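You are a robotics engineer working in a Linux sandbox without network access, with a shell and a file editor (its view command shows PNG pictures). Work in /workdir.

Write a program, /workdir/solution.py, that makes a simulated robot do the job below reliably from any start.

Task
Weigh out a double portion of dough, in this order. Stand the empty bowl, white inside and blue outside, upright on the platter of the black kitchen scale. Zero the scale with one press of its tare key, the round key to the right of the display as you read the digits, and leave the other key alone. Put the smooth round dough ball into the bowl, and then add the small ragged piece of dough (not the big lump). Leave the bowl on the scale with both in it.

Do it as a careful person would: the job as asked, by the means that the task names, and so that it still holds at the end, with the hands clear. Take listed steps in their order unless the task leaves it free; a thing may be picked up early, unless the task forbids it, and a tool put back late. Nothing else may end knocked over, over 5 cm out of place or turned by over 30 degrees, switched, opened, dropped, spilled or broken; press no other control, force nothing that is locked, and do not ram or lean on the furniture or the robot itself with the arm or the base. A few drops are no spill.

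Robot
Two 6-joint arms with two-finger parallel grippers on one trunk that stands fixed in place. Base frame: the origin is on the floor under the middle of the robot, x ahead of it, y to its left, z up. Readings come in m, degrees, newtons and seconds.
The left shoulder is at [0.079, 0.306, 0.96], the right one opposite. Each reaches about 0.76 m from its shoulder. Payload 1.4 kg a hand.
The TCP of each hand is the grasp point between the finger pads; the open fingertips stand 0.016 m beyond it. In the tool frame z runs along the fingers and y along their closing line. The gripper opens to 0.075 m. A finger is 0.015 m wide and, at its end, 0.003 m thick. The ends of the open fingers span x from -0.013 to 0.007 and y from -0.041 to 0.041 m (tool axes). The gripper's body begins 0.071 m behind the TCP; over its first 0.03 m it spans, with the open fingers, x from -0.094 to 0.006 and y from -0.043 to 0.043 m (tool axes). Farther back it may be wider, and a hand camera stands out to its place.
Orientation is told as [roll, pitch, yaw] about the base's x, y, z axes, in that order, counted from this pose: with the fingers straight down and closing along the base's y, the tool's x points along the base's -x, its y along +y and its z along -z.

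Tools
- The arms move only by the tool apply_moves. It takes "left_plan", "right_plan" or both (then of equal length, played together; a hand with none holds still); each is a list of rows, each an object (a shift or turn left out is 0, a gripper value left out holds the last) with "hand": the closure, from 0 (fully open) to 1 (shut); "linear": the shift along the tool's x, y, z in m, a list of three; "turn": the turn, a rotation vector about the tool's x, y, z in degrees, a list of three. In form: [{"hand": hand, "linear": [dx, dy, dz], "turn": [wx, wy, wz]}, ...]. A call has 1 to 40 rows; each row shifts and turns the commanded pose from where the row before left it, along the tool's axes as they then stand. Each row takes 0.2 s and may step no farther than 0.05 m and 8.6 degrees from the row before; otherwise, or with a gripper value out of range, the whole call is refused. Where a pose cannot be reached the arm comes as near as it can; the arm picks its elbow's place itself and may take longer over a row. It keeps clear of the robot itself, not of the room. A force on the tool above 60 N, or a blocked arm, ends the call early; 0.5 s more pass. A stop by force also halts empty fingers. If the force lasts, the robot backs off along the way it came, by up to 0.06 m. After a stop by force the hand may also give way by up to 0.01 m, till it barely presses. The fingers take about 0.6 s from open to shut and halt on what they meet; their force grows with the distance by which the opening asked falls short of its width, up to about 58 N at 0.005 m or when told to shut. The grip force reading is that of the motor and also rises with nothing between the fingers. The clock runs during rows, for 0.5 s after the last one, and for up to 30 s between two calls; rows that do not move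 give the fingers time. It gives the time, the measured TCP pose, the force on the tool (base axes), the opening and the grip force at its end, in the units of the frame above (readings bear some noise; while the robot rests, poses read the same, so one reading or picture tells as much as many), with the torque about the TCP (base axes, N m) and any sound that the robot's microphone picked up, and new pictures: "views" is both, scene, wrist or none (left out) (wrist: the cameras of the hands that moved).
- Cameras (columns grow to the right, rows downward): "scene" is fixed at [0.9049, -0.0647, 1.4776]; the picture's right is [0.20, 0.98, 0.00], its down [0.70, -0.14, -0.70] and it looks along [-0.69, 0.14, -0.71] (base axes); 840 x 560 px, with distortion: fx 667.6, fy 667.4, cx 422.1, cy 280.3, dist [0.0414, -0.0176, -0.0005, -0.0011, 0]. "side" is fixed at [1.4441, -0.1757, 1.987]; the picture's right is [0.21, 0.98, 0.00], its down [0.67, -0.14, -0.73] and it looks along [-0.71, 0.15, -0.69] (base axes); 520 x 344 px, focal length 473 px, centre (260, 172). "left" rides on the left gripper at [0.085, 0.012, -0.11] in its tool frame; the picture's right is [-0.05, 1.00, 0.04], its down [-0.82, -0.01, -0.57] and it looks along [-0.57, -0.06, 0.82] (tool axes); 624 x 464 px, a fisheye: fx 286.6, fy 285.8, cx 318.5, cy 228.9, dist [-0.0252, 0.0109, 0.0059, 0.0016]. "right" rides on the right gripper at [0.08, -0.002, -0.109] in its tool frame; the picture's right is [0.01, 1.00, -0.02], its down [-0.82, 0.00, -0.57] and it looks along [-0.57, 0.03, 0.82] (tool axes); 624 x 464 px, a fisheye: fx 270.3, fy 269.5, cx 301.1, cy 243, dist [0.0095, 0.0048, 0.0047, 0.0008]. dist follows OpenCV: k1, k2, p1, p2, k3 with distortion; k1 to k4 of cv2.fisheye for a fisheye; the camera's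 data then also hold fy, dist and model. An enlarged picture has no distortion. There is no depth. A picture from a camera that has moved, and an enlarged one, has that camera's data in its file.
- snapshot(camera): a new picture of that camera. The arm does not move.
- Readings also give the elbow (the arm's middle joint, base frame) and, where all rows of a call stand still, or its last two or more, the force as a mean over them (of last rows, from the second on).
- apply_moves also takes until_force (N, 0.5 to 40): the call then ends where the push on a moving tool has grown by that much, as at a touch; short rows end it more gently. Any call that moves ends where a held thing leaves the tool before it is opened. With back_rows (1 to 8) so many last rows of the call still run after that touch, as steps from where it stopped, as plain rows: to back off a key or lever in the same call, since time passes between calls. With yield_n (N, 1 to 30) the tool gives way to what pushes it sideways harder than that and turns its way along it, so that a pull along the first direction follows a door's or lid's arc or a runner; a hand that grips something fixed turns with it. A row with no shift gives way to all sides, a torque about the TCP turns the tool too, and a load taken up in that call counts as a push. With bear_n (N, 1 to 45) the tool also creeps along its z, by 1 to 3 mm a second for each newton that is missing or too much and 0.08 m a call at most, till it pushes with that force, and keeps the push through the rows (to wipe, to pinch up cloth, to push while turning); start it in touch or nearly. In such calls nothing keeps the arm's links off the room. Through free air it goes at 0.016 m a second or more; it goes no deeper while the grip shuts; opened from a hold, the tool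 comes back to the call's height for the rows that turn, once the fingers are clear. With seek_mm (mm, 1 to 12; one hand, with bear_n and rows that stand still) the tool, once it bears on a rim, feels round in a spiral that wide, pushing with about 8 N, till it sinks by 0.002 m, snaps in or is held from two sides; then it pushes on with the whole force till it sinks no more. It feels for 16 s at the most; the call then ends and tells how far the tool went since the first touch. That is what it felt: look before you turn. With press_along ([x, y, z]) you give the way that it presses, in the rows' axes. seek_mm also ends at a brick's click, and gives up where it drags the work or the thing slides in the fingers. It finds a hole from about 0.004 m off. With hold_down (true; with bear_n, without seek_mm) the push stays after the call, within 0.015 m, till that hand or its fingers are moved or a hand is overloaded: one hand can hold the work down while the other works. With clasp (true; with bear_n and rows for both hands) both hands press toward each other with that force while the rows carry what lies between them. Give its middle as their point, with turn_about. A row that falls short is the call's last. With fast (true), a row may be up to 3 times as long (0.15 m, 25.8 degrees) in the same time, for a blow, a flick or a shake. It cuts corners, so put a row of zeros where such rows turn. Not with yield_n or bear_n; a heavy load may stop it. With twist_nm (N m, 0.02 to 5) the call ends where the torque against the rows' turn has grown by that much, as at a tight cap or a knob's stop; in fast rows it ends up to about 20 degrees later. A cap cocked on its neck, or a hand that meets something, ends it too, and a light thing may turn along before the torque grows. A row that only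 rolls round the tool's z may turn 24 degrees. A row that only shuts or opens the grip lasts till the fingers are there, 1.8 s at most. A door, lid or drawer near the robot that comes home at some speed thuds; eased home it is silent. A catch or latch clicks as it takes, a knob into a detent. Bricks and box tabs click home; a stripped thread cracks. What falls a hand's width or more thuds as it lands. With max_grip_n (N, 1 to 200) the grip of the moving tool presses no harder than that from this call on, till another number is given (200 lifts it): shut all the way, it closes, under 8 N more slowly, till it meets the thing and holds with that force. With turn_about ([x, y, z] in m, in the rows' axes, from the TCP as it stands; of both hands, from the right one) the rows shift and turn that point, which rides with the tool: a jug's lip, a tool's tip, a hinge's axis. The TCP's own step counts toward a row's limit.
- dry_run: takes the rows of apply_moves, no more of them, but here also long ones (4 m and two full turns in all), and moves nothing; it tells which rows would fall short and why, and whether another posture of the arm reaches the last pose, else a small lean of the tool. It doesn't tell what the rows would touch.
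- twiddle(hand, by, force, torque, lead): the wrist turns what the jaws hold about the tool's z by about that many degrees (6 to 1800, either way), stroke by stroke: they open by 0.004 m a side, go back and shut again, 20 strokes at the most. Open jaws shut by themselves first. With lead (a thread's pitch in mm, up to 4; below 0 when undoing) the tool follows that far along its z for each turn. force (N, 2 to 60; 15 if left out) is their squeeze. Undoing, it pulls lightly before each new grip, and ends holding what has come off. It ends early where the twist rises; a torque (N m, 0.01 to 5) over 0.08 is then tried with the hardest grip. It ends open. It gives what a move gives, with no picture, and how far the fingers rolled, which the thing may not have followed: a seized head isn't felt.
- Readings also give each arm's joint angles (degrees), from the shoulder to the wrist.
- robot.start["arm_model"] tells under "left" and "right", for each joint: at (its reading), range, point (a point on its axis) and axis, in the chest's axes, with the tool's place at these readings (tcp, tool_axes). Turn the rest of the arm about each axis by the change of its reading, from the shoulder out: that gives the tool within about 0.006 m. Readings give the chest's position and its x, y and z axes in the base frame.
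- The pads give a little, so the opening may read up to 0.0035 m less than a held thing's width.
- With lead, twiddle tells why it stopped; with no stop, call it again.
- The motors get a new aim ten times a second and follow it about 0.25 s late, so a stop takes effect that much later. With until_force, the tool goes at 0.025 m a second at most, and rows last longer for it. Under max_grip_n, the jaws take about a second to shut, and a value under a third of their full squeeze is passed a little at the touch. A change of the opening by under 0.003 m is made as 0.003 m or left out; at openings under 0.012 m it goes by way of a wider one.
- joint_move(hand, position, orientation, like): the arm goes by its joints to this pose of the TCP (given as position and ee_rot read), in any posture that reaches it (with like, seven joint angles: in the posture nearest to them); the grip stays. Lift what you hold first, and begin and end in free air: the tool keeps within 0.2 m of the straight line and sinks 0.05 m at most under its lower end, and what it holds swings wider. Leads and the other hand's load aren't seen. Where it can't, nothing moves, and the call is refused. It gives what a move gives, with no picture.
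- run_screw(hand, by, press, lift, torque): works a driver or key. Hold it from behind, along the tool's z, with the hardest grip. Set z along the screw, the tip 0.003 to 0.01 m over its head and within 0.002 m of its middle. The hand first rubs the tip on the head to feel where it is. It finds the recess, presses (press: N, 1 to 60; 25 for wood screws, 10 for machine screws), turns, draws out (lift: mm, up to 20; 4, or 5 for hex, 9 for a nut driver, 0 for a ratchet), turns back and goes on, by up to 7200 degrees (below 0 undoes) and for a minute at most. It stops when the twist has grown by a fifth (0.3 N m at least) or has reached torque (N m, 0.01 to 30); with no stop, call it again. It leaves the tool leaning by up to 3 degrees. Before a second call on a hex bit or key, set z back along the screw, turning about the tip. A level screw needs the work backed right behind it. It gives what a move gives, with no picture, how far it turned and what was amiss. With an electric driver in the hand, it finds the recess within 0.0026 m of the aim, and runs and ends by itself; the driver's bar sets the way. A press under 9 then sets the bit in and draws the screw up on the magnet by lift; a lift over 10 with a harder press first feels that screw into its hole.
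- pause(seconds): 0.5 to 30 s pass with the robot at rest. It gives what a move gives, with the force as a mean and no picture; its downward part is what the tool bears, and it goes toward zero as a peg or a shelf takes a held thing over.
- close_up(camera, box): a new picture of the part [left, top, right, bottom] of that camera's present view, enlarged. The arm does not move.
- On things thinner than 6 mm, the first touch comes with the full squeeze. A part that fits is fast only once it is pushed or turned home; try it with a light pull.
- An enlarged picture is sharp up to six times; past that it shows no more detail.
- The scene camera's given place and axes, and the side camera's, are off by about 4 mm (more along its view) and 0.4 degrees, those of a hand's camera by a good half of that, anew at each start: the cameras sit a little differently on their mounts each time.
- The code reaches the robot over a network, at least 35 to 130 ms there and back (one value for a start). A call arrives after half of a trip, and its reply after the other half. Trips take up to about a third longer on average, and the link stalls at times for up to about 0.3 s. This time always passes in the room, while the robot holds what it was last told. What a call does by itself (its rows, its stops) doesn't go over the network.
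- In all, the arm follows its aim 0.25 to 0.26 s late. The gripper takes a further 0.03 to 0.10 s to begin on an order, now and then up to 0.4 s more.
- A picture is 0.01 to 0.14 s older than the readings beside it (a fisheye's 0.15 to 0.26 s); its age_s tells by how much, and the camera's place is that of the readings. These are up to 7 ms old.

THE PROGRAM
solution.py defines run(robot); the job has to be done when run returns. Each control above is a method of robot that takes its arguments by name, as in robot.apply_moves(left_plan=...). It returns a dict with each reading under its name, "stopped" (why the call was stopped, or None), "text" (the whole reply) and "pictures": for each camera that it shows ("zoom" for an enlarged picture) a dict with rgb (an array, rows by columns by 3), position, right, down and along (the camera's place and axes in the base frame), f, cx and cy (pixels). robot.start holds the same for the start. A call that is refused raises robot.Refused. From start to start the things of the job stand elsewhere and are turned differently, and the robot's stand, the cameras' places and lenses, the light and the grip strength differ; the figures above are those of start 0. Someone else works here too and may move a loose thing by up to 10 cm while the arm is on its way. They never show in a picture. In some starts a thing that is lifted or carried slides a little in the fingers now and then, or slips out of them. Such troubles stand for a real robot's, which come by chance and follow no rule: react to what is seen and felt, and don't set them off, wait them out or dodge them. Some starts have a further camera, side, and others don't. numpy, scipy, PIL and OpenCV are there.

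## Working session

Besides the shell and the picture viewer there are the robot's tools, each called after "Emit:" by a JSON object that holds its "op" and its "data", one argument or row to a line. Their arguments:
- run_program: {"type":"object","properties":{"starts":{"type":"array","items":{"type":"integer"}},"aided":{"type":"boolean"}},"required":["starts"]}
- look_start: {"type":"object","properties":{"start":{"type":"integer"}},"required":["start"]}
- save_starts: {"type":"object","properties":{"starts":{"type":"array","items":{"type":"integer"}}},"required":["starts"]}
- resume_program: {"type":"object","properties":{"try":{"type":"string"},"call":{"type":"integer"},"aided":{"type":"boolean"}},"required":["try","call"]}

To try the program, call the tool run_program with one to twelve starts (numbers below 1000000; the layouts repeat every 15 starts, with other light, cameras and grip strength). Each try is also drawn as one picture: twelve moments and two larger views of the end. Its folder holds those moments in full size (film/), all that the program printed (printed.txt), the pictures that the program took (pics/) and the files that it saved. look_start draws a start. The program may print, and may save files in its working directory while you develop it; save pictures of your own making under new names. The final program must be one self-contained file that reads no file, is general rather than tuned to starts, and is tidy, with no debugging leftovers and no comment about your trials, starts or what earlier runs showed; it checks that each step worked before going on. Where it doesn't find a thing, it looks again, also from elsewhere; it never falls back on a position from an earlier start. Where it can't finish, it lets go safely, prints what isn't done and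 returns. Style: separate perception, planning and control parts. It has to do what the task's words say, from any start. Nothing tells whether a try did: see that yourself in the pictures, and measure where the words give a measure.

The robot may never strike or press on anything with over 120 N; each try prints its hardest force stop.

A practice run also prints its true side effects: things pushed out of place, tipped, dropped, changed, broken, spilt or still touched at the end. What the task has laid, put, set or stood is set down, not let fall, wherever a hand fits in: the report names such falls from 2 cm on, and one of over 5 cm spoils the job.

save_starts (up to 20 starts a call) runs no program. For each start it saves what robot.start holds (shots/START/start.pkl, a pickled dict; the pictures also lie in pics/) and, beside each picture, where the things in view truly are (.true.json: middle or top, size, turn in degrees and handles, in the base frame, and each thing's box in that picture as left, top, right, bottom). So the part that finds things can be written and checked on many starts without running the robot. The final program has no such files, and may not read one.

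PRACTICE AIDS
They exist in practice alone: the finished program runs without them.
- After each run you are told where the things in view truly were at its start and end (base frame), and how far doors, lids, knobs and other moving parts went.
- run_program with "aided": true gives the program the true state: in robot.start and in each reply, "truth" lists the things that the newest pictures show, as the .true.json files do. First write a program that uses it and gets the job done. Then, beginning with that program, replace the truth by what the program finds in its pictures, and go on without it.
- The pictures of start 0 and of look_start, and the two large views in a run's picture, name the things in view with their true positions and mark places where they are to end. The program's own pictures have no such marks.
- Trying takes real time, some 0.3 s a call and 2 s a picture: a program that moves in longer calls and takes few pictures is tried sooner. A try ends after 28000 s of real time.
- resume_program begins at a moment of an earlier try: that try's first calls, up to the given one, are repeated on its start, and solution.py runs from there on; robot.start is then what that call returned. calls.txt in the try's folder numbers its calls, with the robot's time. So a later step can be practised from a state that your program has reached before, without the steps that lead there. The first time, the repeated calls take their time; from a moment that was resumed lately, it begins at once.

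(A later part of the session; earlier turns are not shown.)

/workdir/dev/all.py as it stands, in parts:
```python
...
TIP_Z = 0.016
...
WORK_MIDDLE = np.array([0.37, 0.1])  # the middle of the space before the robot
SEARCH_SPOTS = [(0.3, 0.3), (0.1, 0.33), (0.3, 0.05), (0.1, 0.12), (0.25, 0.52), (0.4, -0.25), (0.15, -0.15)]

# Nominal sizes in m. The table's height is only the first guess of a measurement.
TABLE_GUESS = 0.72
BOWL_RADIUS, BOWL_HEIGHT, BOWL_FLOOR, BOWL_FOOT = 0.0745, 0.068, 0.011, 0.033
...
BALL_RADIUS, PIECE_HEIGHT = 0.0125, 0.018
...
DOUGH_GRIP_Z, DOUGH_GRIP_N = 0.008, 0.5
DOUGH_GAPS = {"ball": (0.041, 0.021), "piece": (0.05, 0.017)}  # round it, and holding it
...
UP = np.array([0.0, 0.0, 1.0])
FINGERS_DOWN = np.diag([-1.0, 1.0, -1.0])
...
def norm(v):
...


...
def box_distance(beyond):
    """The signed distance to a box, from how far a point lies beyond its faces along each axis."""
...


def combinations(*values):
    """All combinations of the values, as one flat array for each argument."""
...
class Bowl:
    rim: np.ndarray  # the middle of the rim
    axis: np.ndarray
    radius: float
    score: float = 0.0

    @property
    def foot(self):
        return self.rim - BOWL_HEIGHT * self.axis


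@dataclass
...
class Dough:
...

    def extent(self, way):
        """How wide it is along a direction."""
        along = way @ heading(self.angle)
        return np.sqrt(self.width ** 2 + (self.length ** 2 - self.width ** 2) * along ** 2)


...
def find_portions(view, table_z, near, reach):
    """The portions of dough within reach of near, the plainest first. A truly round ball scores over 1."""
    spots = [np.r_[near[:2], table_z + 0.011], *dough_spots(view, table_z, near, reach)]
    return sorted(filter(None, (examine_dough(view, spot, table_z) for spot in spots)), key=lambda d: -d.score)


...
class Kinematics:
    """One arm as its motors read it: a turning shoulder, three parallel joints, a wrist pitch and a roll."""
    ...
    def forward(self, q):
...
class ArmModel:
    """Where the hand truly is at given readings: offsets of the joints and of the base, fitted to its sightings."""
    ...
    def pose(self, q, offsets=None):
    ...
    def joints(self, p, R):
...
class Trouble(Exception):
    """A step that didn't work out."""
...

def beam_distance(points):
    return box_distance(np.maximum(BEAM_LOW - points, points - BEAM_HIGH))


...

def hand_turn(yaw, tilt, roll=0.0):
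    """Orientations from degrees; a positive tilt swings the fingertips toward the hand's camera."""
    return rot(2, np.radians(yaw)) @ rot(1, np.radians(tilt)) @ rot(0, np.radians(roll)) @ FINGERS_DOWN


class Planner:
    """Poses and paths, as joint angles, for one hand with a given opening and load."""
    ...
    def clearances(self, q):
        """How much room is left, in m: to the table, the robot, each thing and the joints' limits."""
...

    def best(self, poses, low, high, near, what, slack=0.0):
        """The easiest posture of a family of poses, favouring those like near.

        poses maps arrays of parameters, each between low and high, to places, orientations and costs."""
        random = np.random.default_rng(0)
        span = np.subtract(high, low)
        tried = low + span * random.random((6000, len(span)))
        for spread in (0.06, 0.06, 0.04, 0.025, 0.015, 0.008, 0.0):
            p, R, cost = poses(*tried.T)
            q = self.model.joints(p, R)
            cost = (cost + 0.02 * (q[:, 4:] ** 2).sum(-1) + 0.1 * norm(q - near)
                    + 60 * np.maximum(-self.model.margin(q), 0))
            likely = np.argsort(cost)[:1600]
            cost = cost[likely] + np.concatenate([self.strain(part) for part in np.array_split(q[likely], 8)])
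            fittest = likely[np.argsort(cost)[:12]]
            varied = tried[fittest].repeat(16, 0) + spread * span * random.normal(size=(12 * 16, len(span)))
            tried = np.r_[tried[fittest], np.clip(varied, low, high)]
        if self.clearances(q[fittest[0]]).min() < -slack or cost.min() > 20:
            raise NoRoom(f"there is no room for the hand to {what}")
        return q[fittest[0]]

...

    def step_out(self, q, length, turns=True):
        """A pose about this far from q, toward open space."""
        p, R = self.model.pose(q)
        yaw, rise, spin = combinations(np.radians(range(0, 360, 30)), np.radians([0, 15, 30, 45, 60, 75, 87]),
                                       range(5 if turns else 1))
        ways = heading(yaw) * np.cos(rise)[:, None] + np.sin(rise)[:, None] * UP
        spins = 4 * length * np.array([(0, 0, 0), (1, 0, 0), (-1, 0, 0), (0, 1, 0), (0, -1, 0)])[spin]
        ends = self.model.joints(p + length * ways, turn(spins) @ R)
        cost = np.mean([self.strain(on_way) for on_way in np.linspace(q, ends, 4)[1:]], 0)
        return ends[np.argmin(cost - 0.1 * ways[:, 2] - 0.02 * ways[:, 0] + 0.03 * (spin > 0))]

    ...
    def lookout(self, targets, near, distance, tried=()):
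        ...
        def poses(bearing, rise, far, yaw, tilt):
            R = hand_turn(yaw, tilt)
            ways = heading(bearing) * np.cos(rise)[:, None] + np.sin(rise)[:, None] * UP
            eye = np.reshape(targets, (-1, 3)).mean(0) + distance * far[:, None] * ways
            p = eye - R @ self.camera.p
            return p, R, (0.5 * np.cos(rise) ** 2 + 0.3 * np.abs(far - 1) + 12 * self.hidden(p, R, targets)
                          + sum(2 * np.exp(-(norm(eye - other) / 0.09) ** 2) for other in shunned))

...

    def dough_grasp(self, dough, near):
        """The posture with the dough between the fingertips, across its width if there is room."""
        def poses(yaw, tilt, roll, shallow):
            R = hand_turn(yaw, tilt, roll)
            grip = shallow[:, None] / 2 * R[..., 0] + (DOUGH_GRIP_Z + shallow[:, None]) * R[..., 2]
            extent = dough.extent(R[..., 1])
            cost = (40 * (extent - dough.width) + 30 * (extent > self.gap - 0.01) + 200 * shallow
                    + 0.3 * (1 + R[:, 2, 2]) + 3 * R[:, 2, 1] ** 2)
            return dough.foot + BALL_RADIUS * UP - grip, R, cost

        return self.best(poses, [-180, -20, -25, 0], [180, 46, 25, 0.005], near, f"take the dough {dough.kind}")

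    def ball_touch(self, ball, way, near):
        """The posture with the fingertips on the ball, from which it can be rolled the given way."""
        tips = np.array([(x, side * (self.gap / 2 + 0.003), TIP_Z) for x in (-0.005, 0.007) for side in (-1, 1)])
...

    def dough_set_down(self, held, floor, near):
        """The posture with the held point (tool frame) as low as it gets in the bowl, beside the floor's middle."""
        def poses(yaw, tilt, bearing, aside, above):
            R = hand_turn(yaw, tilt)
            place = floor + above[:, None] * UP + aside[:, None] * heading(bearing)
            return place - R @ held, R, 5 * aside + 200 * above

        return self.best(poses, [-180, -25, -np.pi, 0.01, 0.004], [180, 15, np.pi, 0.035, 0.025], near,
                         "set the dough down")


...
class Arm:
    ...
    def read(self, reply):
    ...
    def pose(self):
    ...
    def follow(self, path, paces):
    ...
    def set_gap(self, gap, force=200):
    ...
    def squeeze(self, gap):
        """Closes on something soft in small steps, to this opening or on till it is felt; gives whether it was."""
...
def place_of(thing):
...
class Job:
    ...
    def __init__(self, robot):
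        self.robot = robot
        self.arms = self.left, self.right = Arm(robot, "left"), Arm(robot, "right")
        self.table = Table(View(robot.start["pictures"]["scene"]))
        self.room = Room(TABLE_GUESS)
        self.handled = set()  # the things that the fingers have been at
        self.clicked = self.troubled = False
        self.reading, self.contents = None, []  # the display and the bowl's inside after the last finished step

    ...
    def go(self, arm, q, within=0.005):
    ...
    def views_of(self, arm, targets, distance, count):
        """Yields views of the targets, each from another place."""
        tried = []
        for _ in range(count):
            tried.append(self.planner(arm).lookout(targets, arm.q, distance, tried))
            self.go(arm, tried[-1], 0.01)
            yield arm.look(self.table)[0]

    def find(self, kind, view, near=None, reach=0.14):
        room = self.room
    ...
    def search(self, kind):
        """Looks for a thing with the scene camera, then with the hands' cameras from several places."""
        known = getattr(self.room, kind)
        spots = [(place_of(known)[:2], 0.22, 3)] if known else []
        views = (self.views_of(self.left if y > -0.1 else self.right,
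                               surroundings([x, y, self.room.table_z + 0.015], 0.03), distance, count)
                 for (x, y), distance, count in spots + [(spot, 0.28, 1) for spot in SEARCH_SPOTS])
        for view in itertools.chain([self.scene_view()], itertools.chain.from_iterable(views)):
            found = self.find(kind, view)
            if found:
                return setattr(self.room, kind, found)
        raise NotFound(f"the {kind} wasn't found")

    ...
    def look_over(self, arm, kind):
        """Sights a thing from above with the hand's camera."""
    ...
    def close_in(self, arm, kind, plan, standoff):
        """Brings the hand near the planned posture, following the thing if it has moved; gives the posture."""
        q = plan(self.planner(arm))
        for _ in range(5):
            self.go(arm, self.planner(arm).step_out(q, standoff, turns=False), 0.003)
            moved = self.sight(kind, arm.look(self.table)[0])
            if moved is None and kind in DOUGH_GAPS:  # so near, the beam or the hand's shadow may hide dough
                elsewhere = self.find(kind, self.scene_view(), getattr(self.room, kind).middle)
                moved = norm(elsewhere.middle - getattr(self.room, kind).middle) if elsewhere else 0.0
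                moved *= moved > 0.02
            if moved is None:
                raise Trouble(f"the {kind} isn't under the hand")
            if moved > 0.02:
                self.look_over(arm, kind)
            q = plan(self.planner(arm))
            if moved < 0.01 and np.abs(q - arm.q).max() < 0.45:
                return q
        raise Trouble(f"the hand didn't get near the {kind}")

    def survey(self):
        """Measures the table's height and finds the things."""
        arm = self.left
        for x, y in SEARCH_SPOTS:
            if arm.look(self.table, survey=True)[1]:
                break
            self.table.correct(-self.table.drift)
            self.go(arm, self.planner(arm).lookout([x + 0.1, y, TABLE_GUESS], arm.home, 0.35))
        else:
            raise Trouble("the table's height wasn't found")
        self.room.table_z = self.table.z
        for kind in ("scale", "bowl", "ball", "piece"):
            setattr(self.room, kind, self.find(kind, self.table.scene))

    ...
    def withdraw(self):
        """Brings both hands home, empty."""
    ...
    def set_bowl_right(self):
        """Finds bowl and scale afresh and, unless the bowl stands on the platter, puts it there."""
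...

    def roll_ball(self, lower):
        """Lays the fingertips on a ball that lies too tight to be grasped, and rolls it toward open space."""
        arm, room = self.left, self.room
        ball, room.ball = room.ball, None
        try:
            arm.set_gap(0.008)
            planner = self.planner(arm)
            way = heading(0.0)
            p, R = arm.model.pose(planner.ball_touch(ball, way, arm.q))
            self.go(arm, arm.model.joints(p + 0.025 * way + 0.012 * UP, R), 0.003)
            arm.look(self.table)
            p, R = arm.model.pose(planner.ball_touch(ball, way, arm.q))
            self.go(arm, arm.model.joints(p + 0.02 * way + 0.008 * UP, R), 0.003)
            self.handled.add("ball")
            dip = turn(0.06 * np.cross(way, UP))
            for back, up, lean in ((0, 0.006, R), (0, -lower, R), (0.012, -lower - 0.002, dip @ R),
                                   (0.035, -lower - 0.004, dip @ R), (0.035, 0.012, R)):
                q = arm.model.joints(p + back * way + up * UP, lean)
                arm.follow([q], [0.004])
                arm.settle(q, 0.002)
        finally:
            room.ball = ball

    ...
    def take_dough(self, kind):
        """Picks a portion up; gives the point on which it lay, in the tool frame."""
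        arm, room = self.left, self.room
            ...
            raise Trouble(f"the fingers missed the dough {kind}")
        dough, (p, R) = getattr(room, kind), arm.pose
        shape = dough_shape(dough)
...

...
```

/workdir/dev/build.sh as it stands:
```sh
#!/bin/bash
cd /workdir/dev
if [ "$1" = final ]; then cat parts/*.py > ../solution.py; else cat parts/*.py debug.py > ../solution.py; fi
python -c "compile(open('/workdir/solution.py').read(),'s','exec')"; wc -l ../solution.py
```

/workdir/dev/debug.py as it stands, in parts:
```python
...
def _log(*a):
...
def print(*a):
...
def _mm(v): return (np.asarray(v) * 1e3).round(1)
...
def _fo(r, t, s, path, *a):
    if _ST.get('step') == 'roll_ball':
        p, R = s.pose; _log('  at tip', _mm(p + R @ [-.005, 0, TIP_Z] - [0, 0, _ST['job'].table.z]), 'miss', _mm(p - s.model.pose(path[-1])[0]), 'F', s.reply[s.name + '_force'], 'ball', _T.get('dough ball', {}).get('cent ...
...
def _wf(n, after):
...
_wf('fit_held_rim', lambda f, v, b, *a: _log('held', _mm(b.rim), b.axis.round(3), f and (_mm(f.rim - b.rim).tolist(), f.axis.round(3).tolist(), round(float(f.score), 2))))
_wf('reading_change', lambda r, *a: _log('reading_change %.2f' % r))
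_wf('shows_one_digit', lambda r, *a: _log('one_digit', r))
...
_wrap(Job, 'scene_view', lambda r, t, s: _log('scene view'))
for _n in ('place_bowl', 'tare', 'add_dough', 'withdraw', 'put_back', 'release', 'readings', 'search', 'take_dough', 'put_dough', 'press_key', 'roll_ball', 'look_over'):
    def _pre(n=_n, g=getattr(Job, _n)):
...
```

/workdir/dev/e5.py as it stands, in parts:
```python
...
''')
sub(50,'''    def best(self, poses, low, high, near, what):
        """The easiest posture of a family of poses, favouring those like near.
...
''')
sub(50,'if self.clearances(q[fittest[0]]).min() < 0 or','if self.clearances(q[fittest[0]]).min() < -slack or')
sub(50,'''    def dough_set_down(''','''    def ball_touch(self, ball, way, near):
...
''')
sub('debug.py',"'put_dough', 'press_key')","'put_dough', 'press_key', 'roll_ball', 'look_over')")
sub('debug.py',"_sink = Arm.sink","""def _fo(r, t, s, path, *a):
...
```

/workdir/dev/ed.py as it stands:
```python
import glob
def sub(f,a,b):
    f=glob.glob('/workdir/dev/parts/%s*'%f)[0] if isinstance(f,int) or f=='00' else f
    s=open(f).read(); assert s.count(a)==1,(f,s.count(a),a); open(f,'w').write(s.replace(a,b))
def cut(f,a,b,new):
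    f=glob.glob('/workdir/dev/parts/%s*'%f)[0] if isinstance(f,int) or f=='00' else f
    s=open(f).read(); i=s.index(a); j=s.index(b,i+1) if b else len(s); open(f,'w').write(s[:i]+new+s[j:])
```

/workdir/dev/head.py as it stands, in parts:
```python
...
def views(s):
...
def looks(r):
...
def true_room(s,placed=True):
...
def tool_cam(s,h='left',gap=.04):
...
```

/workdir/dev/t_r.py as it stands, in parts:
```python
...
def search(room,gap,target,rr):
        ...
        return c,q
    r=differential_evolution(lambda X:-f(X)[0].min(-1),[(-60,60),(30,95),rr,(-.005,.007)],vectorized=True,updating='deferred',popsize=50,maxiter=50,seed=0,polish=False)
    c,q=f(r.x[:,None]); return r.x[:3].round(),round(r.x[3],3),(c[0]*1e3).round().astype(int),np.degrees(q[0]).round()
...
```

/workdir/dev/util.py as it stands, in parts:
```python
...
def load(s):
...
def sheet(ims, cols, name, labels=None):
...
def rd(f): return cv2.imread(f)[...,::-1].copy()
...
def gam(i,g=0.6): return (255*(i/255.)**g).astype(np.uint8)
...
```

```bash
cd /workdir/dev; python - <<'E'
from head import *
d='/workdir/runs/028_start0/pics/'
a=rd(d+'075_scene.png')[100:420,420:840]; L=looks(0)
sheet([gam(cv2.resize(a,(624,464)),.7)]+[gam(L[i]['view'].rgb,.6) for i in (1,4,6)],2,'a.png')
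F=pickle.load(open('/workdir/runs/028_start0/joints.pkl','rb')); K=Kinematics(1)
for n,t,aim,q,g in F:
    if 47<t<62: print(t,np.degrees(aim).round(),K.forward(aim)[0])
E
```

```text
47.8 [ 17.  44. 110.  85. -12. -81.] [0.2062 0.3367 0.8326]
52.3 [ 17.  56. 110.  83. -15. -84.] [0.1782 0.3356 0.798 ]
53.1 [ 17.  56. 110.  83. -15. -84.] [0.1782 0.3356 0.798 ]
53.9 [ 17.  56. 110.  83. -15. -84.] [0.1782 0.3356 0.798 ]
54.7 [ 17.  56. 110.  83. -15. -84.] [0.1782 0.3356 0.798 ]
57.3 [ 17.  59. 109.  84. -15. -86.] [0.1746 0.3361 0.7958]
58.3 [ 17.  61. 109.  85. -15. -86.] [0.1718 0.3369 0.7966]
59.7 [ 18.  66. 107.  89. -17. -87.] [0.1598 0.3411 0.7997]
61.7 [ 18.  67. 106.  89. -17. -88.] [0.1612 0.3418 0.7972]
```

View /workdir/view/a.png

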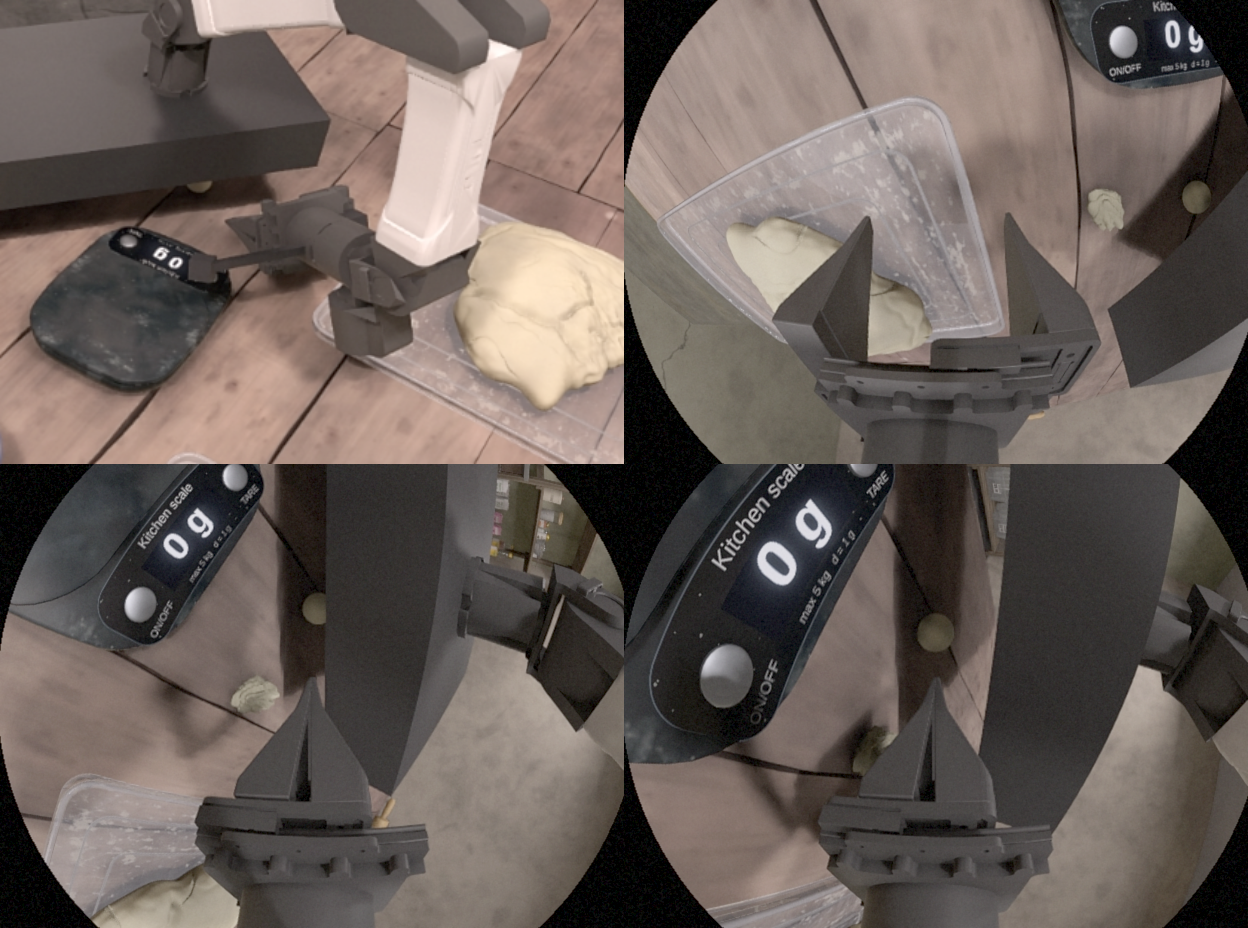

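```bash
cd /workdir/dev; ls keep | wc -l; cat > t_r3.py <<'E'
from head import *
from scipy.optimize import differential_evolution
O={}
for f in sorted(glob.glob('keep/0*.pkl')+glob.glob('../runs/02*/views.pkl')):
    try: L=pickle.load(open(f,'rb'))
    except Exception: continue
    if len(L)>10 and 'offsets' in L[-1]: O[int(re.search(r'start(\d+)',f)[1])]=(L[-3]['offsets'],L[-3]['cam'])
pickle.dump(O,open('keep/offsets.pk','wb'))
def search(room,cam,off,gap,b):
    m=ArmModel(1); m.offsets=off.copy(); m.offsets[6:]=0; pl=Planner(m,cam,room,np.array([.3,-.35,.96]),gap)
    def f(X):
        yaw,tilt,roll,xo,zo=X
        R=hand_turn(yaw,tilt,roll)
        q=m.joints(b.middle-R[...,2]*zo[:,None]-R[...,0]*xo[:,None],R); c=pl.clearances(q); c[:,-3]/=3; c[:,:2]-=.001
        return c,box_distance(np.c_[xo-.007,zo-.016])
    def g(X): c,d=f(X); return d+10*np.maximum(-c,0).sum(-1)
    r=differential_evolution(g,[(-70,70),(15,55),(-45,45),(-.004,.03),(.006,.04)],vectorized=True,updating='deferred',popsize=25,maxiter=50,seed=0,polish=False)
    c,d=f(r.x[:,None]); return '%5.1f %s'%(d[0]*1e3,r.x[:3].round().astype(int))
for s,(off,c) in O.items():
    cam=tool_cam(0); cam.p,cam.R=c; out=[]
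    for l in (14,3,0):
        room=true_room(l); b=room.ball; room.ball=None
        out.append(search(room,cam,off,.036,b))
    room.scale=room.bowl=room.piece=None; out.append(search(room,cam,off,.032,b))
    print(s,np.degrees(off[:6]).round(1),' | '.join(out))
E
python t_r3.py
```

```text
38
0 [ 0.5 -2.   1.5 -4.3  0.8 -1.2] -10.0 [ 1 36  1] |  -9.2 [ 2 40  1] |  28.1 [10 37  2] |  16.4 [ 3 42  1]
15 [ 0.  -1.7  0.6 -3.8  0.2 -1.5]  -9.8 [ 7 38  6] |  -7.4 [ 4 40  3] |  29.9 [10 38  2] |  21.1 [ 1 42  0]
29 [ 0.9 -0.7  0.7 -0.5  2.9 -3.4]  -2.9 [39 36 15] | -10.0 [ 5 33  6] |  17.3 [ 9 44  1] |  14.4 [ 5 48  0]
44 [ 1.1  0.   0.8 -0.2  2.6 -3.1]  -5.1 [47 34 20] | -10.0 [ 3 32  3] |  17.0 [ 8 43  0] |  12.9 [ 3 48  0]
```

```bash
cd /workdir/dev; python - <<'E'
s=open('t_r.py').read().split('room=true_room')[0].replace('ArmModel(1)','ArmModel(-1)').replace('[.3,-.35,.96]','[.3,.6,1.2]').replace('(-60,60),(30,95)','(-70,10),(30,100)')
exec(s)
room=true_room(0); b=room.ball; room.ball=room.bowl=None
for rr in ((-180,0),(0,180)):
    for th in (0,30):
        t=np.radians(th)
        print(rr,th,*search(room,0,b.middle+.0115*np.array([np.sin(t),0,np.cos(t)]),rr))
E
```

```text
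(-180, 0) 0 [ -42.   82. -115.] -0.005 [-1  2 69  2 13 47 -1 -1 32] [ 71.  95.  39. -24. -66.  47.]
(-180, 0) 30 [ -45.   81. -116.] -0.005 [-1  2 71  3 14 49 -1 -1 46] [ 71.  92.  44. -26. -63.  46.]
(0, 180) 0 [-42.  82.  90.] 0.007 [-2 -7 65 -7 -5 83 -7 -2 26] [  75.   80.   78.  -50.  -62. -106.]
(0, 180) 30 [-38.  79.  88.] -0.005 [-1 -3 67 -6  9 67 -6 -1 -6] [  73.   81.   70.  -32.  -66. -119.]
```

```bash
cd /workdir/dev; python - <<'E'
from ed import *
cut(50,"    def dough_grasp","    def dough_set_down",'''    def dough_grasp(self, dough, near):
        """The posture with the dough between the fingertips: across its width and well in, as far as there is room."""
        def poses(yaw, tilt, roll, x, z):
            R = hand_turn(yaw, tilt, roll)
            grip = np.stack([x, 0 * x, z], -1)
            extent, depth = dough.extent(R[..., 1]), depth_in_pads(grip)
            cost = (40 * (extent - dough.width) + 30 * (extent > self.gap - 0.01) + 0.3 * (1 + R[:, 2, 2])
                    + 3 * R[:, 2, 1] ** 2 + 170 * np.hypot(x, z - DOUGH_GRIP_Z) + 400 * np.maximum(0.004 - depth, 0))
            return dough.grip_point - (R @ grip[..., None])[..., 0], R, cost

        return self.best(poses, [-180, -20, -25, -0.004, DOUGH_GRIP_Z], [180, 46, 25, 0.01, TIP_Z + 0.003], near,
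                         f"take the dough {dough.kind}")

''')
sub(50,"def hand_turn(",'''def depth_in_pads(points):
    """How far points of the tool frame lie within the outline of the fingertips' pads."""
    return -box_distance(points[..., ::2] - [0.007, TIP_Z])


def hand_turn(''')
sub(30,"    def extent(self, way):",'''    @property
    def grip_point(self):
        return self.foot + BALL_RADIUS * UP

    def extent(self, way):''')
sub(50,"def step_out(self, q, length, turns=True):","def step_out(self, q, length, turns=False, rises=(0, 15, 30, 45, 60, 75, 87)):")
sub(50,"""np.radians([0, 15, 30, 45, 60, 75, 87]),
                                       range(5 if turns else 1))""","np.radians(rises), range(5 if turns else 1))")
sub(70,"step_out(q, standoff, turns=False)","step_out(q, standoff)")
sub(50,"def best(self, poses, low, high, near, what, slack=0.0):","def best(self, poses, low, high, near, what):")
sub(50,"min() < -slack or","min() < 0 or")
sub(50,"for spread in (0.06, 0.06, 0.04, 0.025, 0.015, 0.008, 0.0):","for spread in (0.1, 0.08, 0.06, 0.04, 0.03, 0.02, 0.015, 0.008, 0.0):")
sub(50,"""                          + sum(2 * np.exp""","""                          + 30 * np.maximum(self.room.table_z + 0.09 - p[:, 2], 0)
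                          + sum(2 * np.exp""")
cut(70,"    def roll_ball","        dough, (p, R) = getattr(room, kind), arm.pose",'''    def pinch_dough(self, kind):
        """Closes the fingers on a portion; gives whether they hold more than its edge."""
        arm, room = self.left, self.room
        wide, narrow = DOUGH_GAPS[kind]
        self.go(arm, self.close_in(arm, kind, lambda planner: planner.dough_grasp(getattr(room, kind), arm.q), 0.03),
                0.002)
        p, R = arm.pose
        depth = depth_in_pads((getattr(room, kind).grip_point - p) @ R)
        if depth < -0.006:
            raise Trouble(f"the fingers don't get to the dough {kind}")
        self.handled.add(kind)
        if not arm.squeeze(narrow):
            arm.set_gap(wide)
            raise Trouble(f"the fingers missed the dough {kind}")
        return depth > 0.002

    def draw_out(self, kind):
        """Draws a portion that is held by its edge along the table into the open, and lets it go."""
        arm, dough, before = self.left, getattr(self.room, kind), self.left.pose[0]
        planner = self.planner(arm)
        planner.room = replace(self.room, **{kind: None})
        with contextlib.suppress(Slipped):
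            arm.follow([planner.step_out(arm.q, 0.03, rises=[4])], [0.004])
        dough.middle = dough.middle + (arm.pose[0] - before) * [1, 1, 0]
        arm.set_gap(DOUGH_GAPS[kind][0])

    def take_dough(self, kind):
        """Picks a portion up; gives the point on which it lay, in the tool frame."""
        arm, room = self.left, self.room
        arm.set_gap(DOUGH_GAPS[kind][0])
        for tries_left in reversed(range(3)):
            self.look_over(arm, kind)
            lookout = arm.q
            if self.pinch_dough(kind) or not tries_left:
                break
            self.draw_out(kind)
''')
sub(70,"""        for _ in range(count):
            tried.append(self.planner(arm).lookout(targets, arm.q, distance, tried))
            self.go""","""        for _ in range(count):
            try:
                tried.append(self.planner(arm).lookout(targets, arm.q, distance, tried))
            except NoRoom:
                return
            self.go""")
sub(70,"""        spots = [(place_of(known)[:2], 0.22, 3)] if known else []
""","""        hint = known or (kind in DOUGH_GAPS and (self.room.piece or self.room.scale))
        spots = [(place_of(known)[:2], 0.22, 3)] if known else []
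        spots += [(spot, 0.28, 1) for spot in search_spots(place_of(hint)[:2] if hint else WORK_MIDDLE)]
""")
sub(70," in spots + [(spot, 0.28, 1) for spot in SEARCH_SPOTS])"," in spots)")
sub(70,"for x, y in SEARCH_SPOTS:","for x, y in search_spots(WORK_MIDDLE):")
sub(70,"[x + 0.1, y, TABLE_GUESS]","[x, y, TABLE_GUESS]")
cut('00',"SEARCH_SPOTS","\n# Nominal","")
sub(50,"def beam_distance(",'''def search_spots(near):
    """A grid of places over the space that the hands reach, the nearest first."""
    grid = np.stack(combinations([0.12, 0.3, 0.48], np.linspace(-0.5, 0.5, 6)), -1)
    return grid[np.argsort(norm(grid - near))]


def beam_distance(''')
s=open('debug.py').read().replace("'roll_ball', ","'draw_out', 'pinch_dough', ").replace("== 'roll_ball'","== 'draw_out'")
s=s.replace("_wf('reading_change'","_wf('depth_in_pads', lambda r, p: np.ndim(p) == 1 and _log('depth', _mm(r), _mm(p)))\n_wf('reading_change'")
open('debug.py','w').write(s)
E
cat > t_r4.py <<'E'
from head import *
import time
O=pickle.load(open('keep/offsets.pk','rb'))
for s,(off,c) in O.items():
    cam=tool_cam(0); cam.p,cam.R=c; out=[]
    for l in (14,3,12,5,0):
        room=true_room(l); m=ArmModel(1); m.offsets=off.copy(); m.offsets[6:]=0; pl=Planner(m,cam,room,np.array([.3,-.35,.96]),.041)
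        t=time.time()
        try: q=pl.dough_grasp(room.ball,np.radians([10,20,125,35,0,0]))
        except NoRoom: out.append('none'); continue
        p,R=m.pose(q); g=(room.ball.grip_point-p)@R
        out.append('%s %s %.1fs'%((g[::2]*1e3).round(),Rotation.from_matrix(R@FINGERS_DOWN).as_euler('ZYX',degrees=True).round().astype(int),time.time()-t))
    print(s,' | '.join(out))
E
python t_r4.py
```

```text
0 [ 1. 11.] [16 36  4] 0.6s | [ 2. 12.] [33 33 -5] 0.6s | [0. 8.] [ 2 36  0] 0.6s | [-0.  8.] [-10  21  -2] 0.6s | none
15 [ 1. 11.] [17 36  6] 0.6s | [ 2. 12.] [33 34 -5] 0.6s | [ 0. 10.] [ 2 37 -3] 0.6s | [0. 8.] [-11  24  -4] 0.6s | none
29 [-1. 14.] [41 36 14] 0.6s | [0. 9.] [93 38  0] 0.6s | [-1.  9.] [ 7 35  0] 0.6s | [-0.  9.] [31 27  0] 0.6s | none
44 [-3. 12.] [43 35 18] 0.6s | [-0. 11.] [35 29  1] 0.6s | [-1.  9.] [ 5 35  0] 0.6s | [-0.  8.] [31 27  0] 0.6s | none
```

```bash
cd /workdir/dev; python - <<'E'
from ed import *
cut(70,"        self.troubled = False\n        for tries_left in reversed(range(6))","\n\ndef run",'''        self.troubled, patience = False, 7
        while True:
            try:
                if self.troubled and self.reading is not None:
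                    self.set_bowl_right()
                return step()
            except (Trouble, self.robot.Refused) as trouble:
                print(f"Trouble: {trouble}.")
                self.withdraw()
                self.troubled = True
                patience -= 4 if isinstance(trouble, NotFound) else 3 if isinstance(trouble, NoRoom) else 1
                if patience <= 0:
                    raise
''')
E
./build.sh
```

```text
1821 ../solution.py
```

Emit:
{"op": "run_program", "data": {
  "starts": [29,44,59,74,48,16,17,20,22,23,24,25],
  "aided": true
}}

```text
start 29: the program ran to its end; ended at 208 s after 163 calls; force stops 0; side effects: none; picture: runs/029_start29/film.png
truly, at the start (base frame, m): cereal bowl middle [0.435, -0.041, 0.747], turned -70.0 degrees; scale platter top [0.33, 0.13, 0.74], turned -154.0 degrees; tare key middle [0.243, 0.203, 0.734], slid to -0.0 (shut 0.0, open 0.002); dough ball middle [0.136, 0.281, 0.725]; torn dough piece middle [0.215, 0.342, 0.72]; power key middle [0.328, 0.244, 0.734], slid to -0.0 (shut 0.0, open 0.002); kitchen scale middle [0.317, 0.157, 0.727], turned -154.0 degrees; dough lump middle [0.39, 0.561, 0.739]; dough tray middle [0.416, 0.542, 0.721], turned 130.0 degrees
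truly, at the end (base frame, m): cereal bowl middle [0.332, 0.131, 0.774], turned -85.0 degrees; scale platter top [0.33, 0.13, 0.74], turned -154.0 degrees; tare key middle [0.243, 0.203, 0.734], slid to -0.0 (shut 0.0, open 0.002); dough ball middle [0.335, 0.134, 0.759]; torn dough piece middle [0.343, 0.107, 0.759]; power key middle [0.328, 0.244, 0.734], slid to -0.0 (shut 0.0, open 0.002); kitchen scale middle [0.317, 0.157, 0.727], turned -154.0 degrees; dough lump middle [0.39, 0.561, 0.739]; dough tray middle [0.416, 0.542, 0.721], turned 130.0 degrees
truly, parts that move: tare key slides from 0 (shut) to 2 (open) mm: -0 at the start, -0 to 1.5 on the way, -0 at the end; power key slides from 0 (shut) to 2 (open) mm: -0 at the start, -0 to -0 on the way, -0 at the end
Done: the bowl stands on the zeroed scale with both portions of dough in it.

start 44: the program ran to its end; ended at 231 s after 191 calls; force stops 0; side effects: none; picture: runs/029_start44/film.png
truly, at the start (base frame, m): cereal bowl middle [0.435, -0.041, 0.747], turned -70.0 degrees; scale platter top [0.33, 0.13, 0.74], turned -154.0 degrees; tare key middle [0.243, 0.203, 0.734], slid to -0.0 (shut 0.0, open 0.002); dough ball middle [0.136, 0.281, 0.725]; torn dough piece middle [0.215, 0.342, 0.72]; power key middle [0.328, 0.244, 0.734], slid to -0.0 (shut 0.0, open 0.002); kitchen scale middle [0.317, 0.157, 0.727], turned -154.0 degrees; dough lump middle [0.39, 0.561, 0.739]; dough tray middle [0.416, 0.542, 0.721], turned 130.0 degrees
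truly, at the end (base frame, m): cereal bowl middle [0.335, 0.133, 0.774], turned -81.0 degrees; scale platter top [0.33, 0.13, 0.74], turned -154.0 degrees; tare key middle [0.243, 0.202, 0.734], slid to -0.0 (shut 0.0, open 0.002); dough ball middle [0.354, 0.123, 0.761]; torn dough piece middle [0.321, 0.127, 0.757]; power key middle [0.327, 0.244, 0.734], slid to -0.0 (shut 0.0, open 0.002); kitchen scale middle [0.317, 0.157, 0.727], turned -154.0 degrees; dough lump middle [0.39, 0.561, 0.739]; dough tray middle [0.416, 0.542, 0.721], turned 130.0 degrees
truly, parts that move: tare key slides from 0 (shut) to 2 (open) mm: -0 at the start, -0 to 1.5 on the way, -0 at the end; power key slides from 0 (shut) to 2 (open) mm: -0 at the start, -0 to -0 on the way, -0 at the end
Done: the bowl stands on the zeroed scale with both portions of dough in it.

start 59: the program ran to its end; ended at 255 s after 190 calls; force stops 0; side effects: none; picture: runs/029_start59/film.png
truly, at the start (base frame, m): cereal bowl middle [0.435, -0.041, 0.747], turned -70.0 degrees; scale platter top [0.33, 0.13, 0.74], turned -154.0 degrees; tare key middle [0.243, 0.203, 0.734], slid to -0.0 (shut 0.0, open 0.002); dough ball middle [0.136, 0.281, 0.725]; torn dough piece middle [0.215, 0.342, 0.72]; power key middle [0.328, 0.244, 0.734], slid to -0.0 (shut 0.0, open 0.002); kitchen scale middle [0.317, 0.157, 0.727], turned -154.0 degrees; dough lump middle [0.39, 0.561, 0.739]; dough tray middle [0.416, 0.542, 0.721], turned 130.0 degrees
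truly, at the end (base frame, m): cereal bowl middle [0.332, 0.128, 0.774], turned -90.0 degrees; scale platter top [0.33, 0.13, 0.74], turned -154.0 degrees; tare key middle [0.243, 0.203, 0.734], slid to -0.0 (shut 0.0, open 0.002); dough ball middle [0.341, 0.134, 0.762]; torn dough piece middle [0.328, 0.108, 0.76]; power key middle [0.328, 0.244, 0.734], slid to -0.0 (shut 0.0, open 0.002); kitchen scale middle [0.317, 0.157, 0.727], turned -154.0 degrees; dough lump middle [0.39, 0.561, 0.739]; dough tray middle [0.416, 0.542, 0.721], turned 130.0 degrees
truly, parts that move: tare key slides from 0 (shut) to 2 (open) mm: -0 at the start, -0 to 1.5 on the way, -0 at the end; power key slides from 0 (shut) to 2 (open) mm: -0 at the start, -0 to -0 on the way, -0 at the end
Trouble: the dough piece stayed on the table.
Done: the bowl stands on the zeroed scale with both portions of dough in it.

start 74: the program ran to its end; ended at 188 s after 141 calls; force stops 0; side effects: none; picture: runs/029_start74/film.png
truly, at the start (base frame, m): cereal bowl middle [0.435, -0.041, 0.747], turned -70.0 degrees; scale platter top [0.33, 0.13, 0.74], turned -154.0 degrees; tare key middle [0.243, 0.203, 0.734], slid to -0.0 (shut 0.0, open 0.002); dough ball middle [0.136, 0.281, 0.725]; torn dough piece middle [0.215, 0.342, 0.72]; power key middle [0.328, 0.244, 0.734], slid to -0.0 (shut 0.0, open 0.002); kitchen scale middle [0.317, 0.157, 0.727], turned -154.0 degrees; dough lump middle [0.39, 0.561, 0.739]; dough tray middle [0.416, 0.542, 0.721], turned 130.0 degrees
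truly, at the end (base frame, m): cereal bowl middle [0.332, 0.128, 0.774], turned -88.0 degrees; scale platter top [0.33, 0.13, 0.74], turned -154.0 degrees; tare key middle [0.243, 0.203, 0.734], slid to -0.0 (shut 0.0, open 0.002); dough ball middle [0.347, 0.132, 0.761]; torn dough piece middle [0.316, 0.116, 0.758]; power key middle [0.328, 0.244, 0.734], slid to -0.0 (shut 0.0, open 0.002); kitchen scale middle [0.317, 0.157, 0.727], turned -154.0 degrees; dough lump middle [0.39, 0.561, 0.739]; dough tray middle [0.416, 0.542, 0.721], turned 130.0 degrees
truly, parts that move: tare key slides from 0 (shut) to 2 (open) mm: -0 at the start, -0 to 1.5 on the way, -0 at the end; power key slides from 0 (shut) to 2 (open) mm: -0 at the start, -0 to -0 on the way, -0 at the end
Done: the bowl stands on the zeroed scale with both portions of dough in it.

start 48: the program ran to its end; ended at 192 s after 136 calls; force stops 0; side effects: none; picture: runs/029_start48/film.png
truly, at the start (base frame, m): cereal bowl middle [0.556, 0.033, 0.763], turned 46.0 degrees; scale platter top [0.351, 0.244, 0.757], turned -129.0 degrees; tare key middle [0.241, 0.273, 0.75], slid to -0.0 (shut 0.0, open 0.002); dough ball middle [0.142, 0.404, 0.741]; torn dough piece middle [0.222, 0.462, 0.737]; power key middle [0.301, 0.346, 0.75], slid to -0.0 (shut 0.0, open 0.002); kitchen scale middle [0.328, 0.263, 0.743], turned -129.0 degrees; dough lump middle [0.405, 0.675, 0.755]; dough tray middle [0.43, 0.656, 0.737], turned 129.0 degrees
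truly, at the end (base frame, m): cereal bowl middle [0.354, 0.241, 0.791], turned 92.0 degrees; scale platter top [0.351, 0.244, 0.757], turned -129.0 degrees; tare key middle [0.241, 0.273, 0.75], slid to -0.0 (shut 0.0, open 0.002); dough ball middle [0.366, 0.247, 0.777]; torn dough piece middle [0.341, 0.222, 0.775]; power key middle [0.301, 0.346, 0.75], slid to -0.0 (shut 0.0, open 0.002); kitchen scale middle [0.328, 0.263, 0.743], turned -129.0 degrees; dough lump middle [0.405, 0.675, 0.755]; dough tray middle [0.43, 0.656, 0.737], turned 129.0 degrees
truly, parts that move: tare key slides from 0 (shut) to 2 (open) mm: -0 at the start, -0 to 1.5 on the way, -0 at the end; power key slides from 0 (shut) to 2 (open) mm: -0 at the start, -0 to -0 on the way, -0 at the end
Done: the bowl stands on the zeroed scale with both portions of dough in it.

start 16: the program ran to its end; ended at 305 s after 247 calls; force stops 0; side effects: none; picture: runs/029_start16/film.png
truly, at the start (base frame, m): cereal bowl middle [0.281, -0.326, 0.75], turned 104.0 degrees; scale platter top [0.293, -0.077, 0.744], turned 169.0 degrees; tare key middle [0.267, 0.034, 0.737], slid to -0.0 (shut 0.0, open 0.002); dough ball middle [0.279, 0.186, 0.729]; torn dough piece middle [0.377, 0.168, 0.724]; power key middle [0.359, 0.015, 0.737], slid to -0.0 (shut 0.0, open 0.002); kitchen scale middle [0.299, -0.047, 0.73], turned 169.0 degrees; ball tray middle [0.589, -0.326, 0.725], turned 84.0 degrees
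truly, at the end (base frame, m): cereal bowl middle [0.301, -0.072, 0.778], turned -65.0 degrees; scale platter top [0.293, -0.077, 0.744], turned 169.0 degrees; tare key middle [0.267, 0.034, 0.737], slid to -0.0 (shut 0.0, open 0.002); dough ball middle [0.293, -0.061, 0.763]; torn dough piece middle [0.304, -0.086, 0.763]; power key middle [0.359, 0.015, 0.737], slid to -0.0 (shut 0.0, open 0.002); kitchen scale middle [0.299, -0.047, 0.73], turned 169.0 degrees; ball tray middle [0.589, -0.326, 0.725], turned 84.0 degrees
truly, parts that move: tare key slides from 0 (shut) to 2 (open) mm: -0 at the start, -0 to 1.5 on the way, -0 at the end; power key slides from 0 (shut) to 2 (open) mm: -0 at the start, -0 to -0 on the way, -0 at the end
Trouble: there is no room for the hand to set the dough down.
Done: the bowl stands on the zeroed scale with both portions of dough in it.

start 17: the program ran to its end; ended at 182 s after 149 calls; force stops 0; side effects: none; picture: runs/029_start17/film.png
truly, at the start (base frame, m): cereal bowl middle [0.583, -0.106, 0.759], turned 115.0 degrees; scale platter top [0.384, 0.07, 0.753], turned -147.0 degrees; tare key middle [0.288, 0.13, 0.746], slid to -0.0 (shut 0.0, open 0.002); dough ball middle [0.169, 0.208, 0.737]; torn dough piece middle [0.242, 0.276, 0.733]; power key middle [0.366, 0.182, 0.746], slid to -0.0 (shut 0.0, open 0.002); kitchen scale middle [0.367, 0.095, 0.739], turned -147.0 degrees; dough lump middle [0.396, 0.51, 0.751]; dough tray middle [0.424, 0.494, 0.733], turned 136.0 degrees
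truly, at the end (base frame, m): cereal bowl middle [0.382, 0.068, 0.787], turned 172.0 degrees; scale platter top [0.384, 0.07, 0.753], turned -147.0 degrees; tare key middle [0.288, 0.13, 0.746], slid to -0.0 (shut 0.0, open 0.002); dough ball middle [0.389, 0.066, 0.774]; torn dough piece middle [0.369, 0.089, 0.771]; power key middle [0.366, 0.182, 0.746], slid to -0.0 (shut 0.0, open 0.002); kitchen scale middle [0.367, 0.095, 0.739], turned -147.0 degrees; dough lump middle [0.396, 0.51, 0.751]; dough tray middle [0.424, 0.494, 0.733], turned 136.0 degrees
truly, parts that move: tare key slides from 0 (shut) to 2 (open) mm: -0 at the start, -0 to 1.5 on the way, -0 at the end; power key slides from 0 (shut) to 2 (open) mm: -0 at the start, -0 to -0 on the way, -0 at the end
Done: the bowl stands on the zeroed scale with both portions of dough in it.

start 20: the program ran to its end; ended at 191 s after 148 calls; force stops 0; side effects: none; picture: runs/029_start20/film.png
truly, at the start (base frame, m): cereal bowl middle [0.481, -0.076, 0.758], turned -134.0 degrees; scale platter top [0.375, 0.173, 0.751], turned -129.0 degrees; tare key middle [0.265, 0.201, 0.744], slid to -0.0 (shut 0.0, open 0.002); dough ball middle [0.176, 0.33, 0.736]; torn dough piece middle [0.258, 0.386, 0.731]; power key middle [0.324, 0.275, 0.744], slid to -0.0 (shut 0.0, open 0.002); kitchen scale middle [0.352, 0.192, 0.737], turned -129.0 degrees; dough lump middle [0.445, 0.595, 0.749]; dough tray middle [0.471, 0.575, 0.732], turned 127.0 degrees
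truly, at the end (base frame, m): cereal bowl middle [0.372, 0.175, 0.785], turned -83.0 degrees; scale platter top [0.375, 0.173, 0.751], turned -129.0 degrees; tare key middle [0.265, 0.201, 0.744], slid to -0.0 (shut 0.0, open 0.002); dough ball middle [0.372, 0.164, 0.772]; torn dough piece middle [0.39, 0.185, 0.768]; power key middle [0.324, 0.275, 0.744], slid to -0.0 (shut 0.0, open 0.002); kitchen scale middle [0.352, 0.192, 0.737], turned -129.0 degrees; dough lump middle [0.445, 0.595, 0.749]; dough tray middle [0.471, 0.575, 0.732], turned 127.0 degrees
truly, parts that move: tare key slides from 0 (shut) to 2 (open) mm: -0 at the start, -0 to 1.5 on the way, -0 at the end; power key slides from 0 (shut) to 2 (open) mm: -0 at the start, -0 to -0 on the way, -0 at the end
Done: the bowl stands on the zeroed scale with both portions of dough in it.

start 22: the program ran to its end; ended at 219 s after 176 calls; force stops 0; side effects: none; picture: runs/029_start22/film.png
truly, at the start (base frame, m): cereal bowl middle [0.564, -0.14, 0.749], turned 152.0 degrees; scale platter top [0.387, 0.107, 0.743], turned -129.0 degrees; tare key middle [0.277, 0.135, 0.736], slid to -0.0 (shut 0.0, open 0.002); dough ball middle [0.172, 0.234, 0.728]; torn dough piece middle [0.243, 0.303, 0.723]; power key middle [0.336, 0.208, 0.736], slid to -0.0 (shut 0.0, open 0.002); kitchen scale middle [0.364, 0.126, 0.729], turned -129.0 degrees; dough lump middle [0.393, 0.54, 0.741]; dough tray middle [0.421, 0.525, 0.724], turned 137.0 degrees
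truly, at the end (base frame, m): cereal bowl middle [0.39, 0.105, 0.777], turned -117.0 degrees; scale platter top [0.387, 0.107, 0.743], turned -129.0 degrees; tare key middle [0.277, 0.135, 0.736], slid to -0.0 (shut 0.0, open 0.002); dough ball middle [0.378, 0.092, 0.762]; torn dough piece middle [0.41, 0.109, 0.76]; power key middle [0.336, 0.208, 0.736], slid to -0.0 (shut 0.0, open 0.002); kitchen scale middle [0.364, 0.126, 0.729], turned -129.0 degrees; dough lump middle [0.393, 0.54, 0.741]; dough tray middle [0.421, 0.525, 0.724], turned 137.0 degrees
truly, parts that move: tare key slides from 0 (shut) to 2 (open) mm: -0 at the start, -0 to 1.5 on the way, -0 at the end; power key slides from 0 (shut) to 2 (open) mm: -0 at the start, -0 to -0 on the way, -0 at the end
Done: the bowl stands on the zeroed scale with both portions of dough in it.

start 23: the program ran to its end; ended at 188 s after 152 calls; force stops 0; side effects: none; picture: runs/029_start23/film.png
truly, at the start (base frame, m): cereal bowl middle [0.548, -0.136, 0.756], turned 110.0 degrees; scale platter top [0.399, 0.109, 0.75], turned -146.0 degrees; tare key middle [0.303, 0.168, 0.743], slid to -0.0 (shut 0.0, open 0.002); dough ball middle [0.205, 0.264, 0.735]; torn dough piece middle [0.285, 0.323, 0.73]; power key middle [0.381, 0.221, 0.743], slid to -0.0 (shut 0.0, open 0.002); kitchen scale middle [0.383, 0.134, 0.736], turned -146.0 degrees; dough lump middle [0.465, 0.538, 0.748]; dough tray middle [0.491, 0.519, 0.73], turned 129.0 degrees
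truly, at the end (base frame, m): cereal bowl middle [0.394, 0.1, 0.784], turned -162.0 degrees; scale platter top [0.399, 0.109, 0.75], turned -146.0 degrees; tare key middle [0.303, 0.168, 0.743], slid to -0.0 (shut 0.0, open 0.002); dough ball middle [0.409, 0.097, 0.77]; torn dough piece middle [0.372, 0.1, 0.768]; power key middle [0.381, 0.221, 0.743], slid to -0.0 (shut 0.0, open 0.002); kitchen scale middle [0.383, 0.134, 0.736], turned -146.0 degrees; dough lump middle [0.465, 0.538, 0.748]; dough tray middle [0.491, 0.519, 0.73], turned 129.0 degrees
truly, parts that move: tare key slides from 0 (shut) to 2 (open) mm: -0 at the start, -0 to 1.5 on the way, -0 at the end; power key slides from 0 (shut) to 2 (open) mm: -0 at the start, -0 to -0 on the way, -0 at the end
Done: the bowl stands on the zeroed scale with both portions of dough in it.

start 24: the program ran to its end; ended at 229 s after 186 calls; force stops 0; side effects: none; picture: runs/029_start24/film.png
truly, at the start (base frame, m): cereal bowl middle [0.262, -0.304, 0.744], turned 97.0 degrees; scale platter top [0.339, -0.098, 0.738], turned -171.0 degrees; tare key middle [0.277, -0.002, 0.731], slid to -0.0 (shut 0.0, open 0.002); dough ball middle [0.279, 0.142, 0.723]; torn dough piece middle [0.378, 0.139, 0.718]; power key middle [0.37, 0.012, 0.731], slid to -0.0 (shut 0.0, open 0.002); kitchen scale middle [0.334, -0.068, 0.724], turned -171.0 degrees
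truly, at the end (base frame, m): cereal bowl middle [0.341, -0.087, 0.772], turned -140.0 degrees; scale platter top [0.339, -0.096, 0.738], turned -170.0 degrees; tare key middle [0.275, -0.002, 0.731], slid to -0.0 (shut 0.0, open 0.002); dough ball middle [0.334, -0.1, 0.759]; torn dough piece middle [0.34, -0.065, 0.755]; power key middle [0.368, 0.014, 0.731], slid to -0.0 (shut 0.0, open 0.002); kitchen scale middle [0.334, -0.066, 0.724], turned -170.0 degrees
truly, parts that move: tare key slides from 0 (shut) to 2 (open) mm: -0 at the start, -0 to 0.8 on the way, -0 at the end; power key slides from 0 (shut) to 2 (open) mm: -0 at the start, -0 to -0 on the way, -0 at the end
Done: the bowl stands on the zeroed scale with both portions of dough in it.

start 25: the program ran to its end; ended at 358 s after 154 calls; force stops 0; side effects: the hand isn't clear of cereal bowl; picture: runs/029_start25/film.png
truly, at the start (base frame, m): cereal bowl middle [0.358, -0.356, 0.75], turned -165.0 degrees; scale platter top [0.332, -0.094, 0.744], turned 175.0 degrees; tare key middle [0.294, 0.013, 0.737], slid to -0.0 (shut 0.0, open 0.002); dough ball middle [0.264, 0.154, 0.728]; torn dough piece middle [0.363, 0.155, 0.724]; power key middle [0.388, 0.005, 0.737], slid to -0.0 (shut 0.0, open 0.002); kitchen scale middle [0.334, -0.064, 0.73], turned 175.0 degrees; ball tray middle [0.669, -0.286, 0.724], turned 96.0 degrees
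truly, at the end (base frame, m): cereal bowl middle [0.344, -0.088, 0.778], turned 141.0 degrees; scale platter top [0.332, -0.094, 0.744], turned 175.0 degrees; tare key middle [0.294, 0.013, 0.737], slid to -0.0 (shut 0.0, open 0.002); dough ball middle [0.264, 0.154, 0.728]; torn dough piece middle [0.363, 0.155, 0.724]; kitchen scale middle [0.334, -0.064, 0.73], turned 175.0 degrees; power key middle [0.388, 0.005, 0.737], slid to -0.0 (shut 0.0, open 0.002); ball tray middle [0.669, -0.286, 0.724], turned 96.0 degrees; dough tray middle [0.645, 0.194, 0.724], turned 93.0 degrees; dough lump middle [0.635, 0.225, 0.742]
truly, parts that move: tare key slides from 0 (shut) to 2 (open) mm: -0 at the start, -0 to -0 on the way, -0 at the end; power key slides from 0 (shut) to 2 (open) mm: -0 at the start, -0 to -0 on the way, -0 at the end
Trouble: there is no clear way for the hand.
Trouble: the left arm was held up on its way.
Trouble: the left arm was held up on its way.
Trouble: the left arm was held up on its way.
Trouble: the left arm was held up on its way.
Trouble: the left arm was held up on its way.
Trouble: the left arm was held up on its way.
Trouble: the left arm was held up on its way.
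Not done: zeroing the scale; putting the dough ball into the bowl; adding the ragged piece of dough.
```

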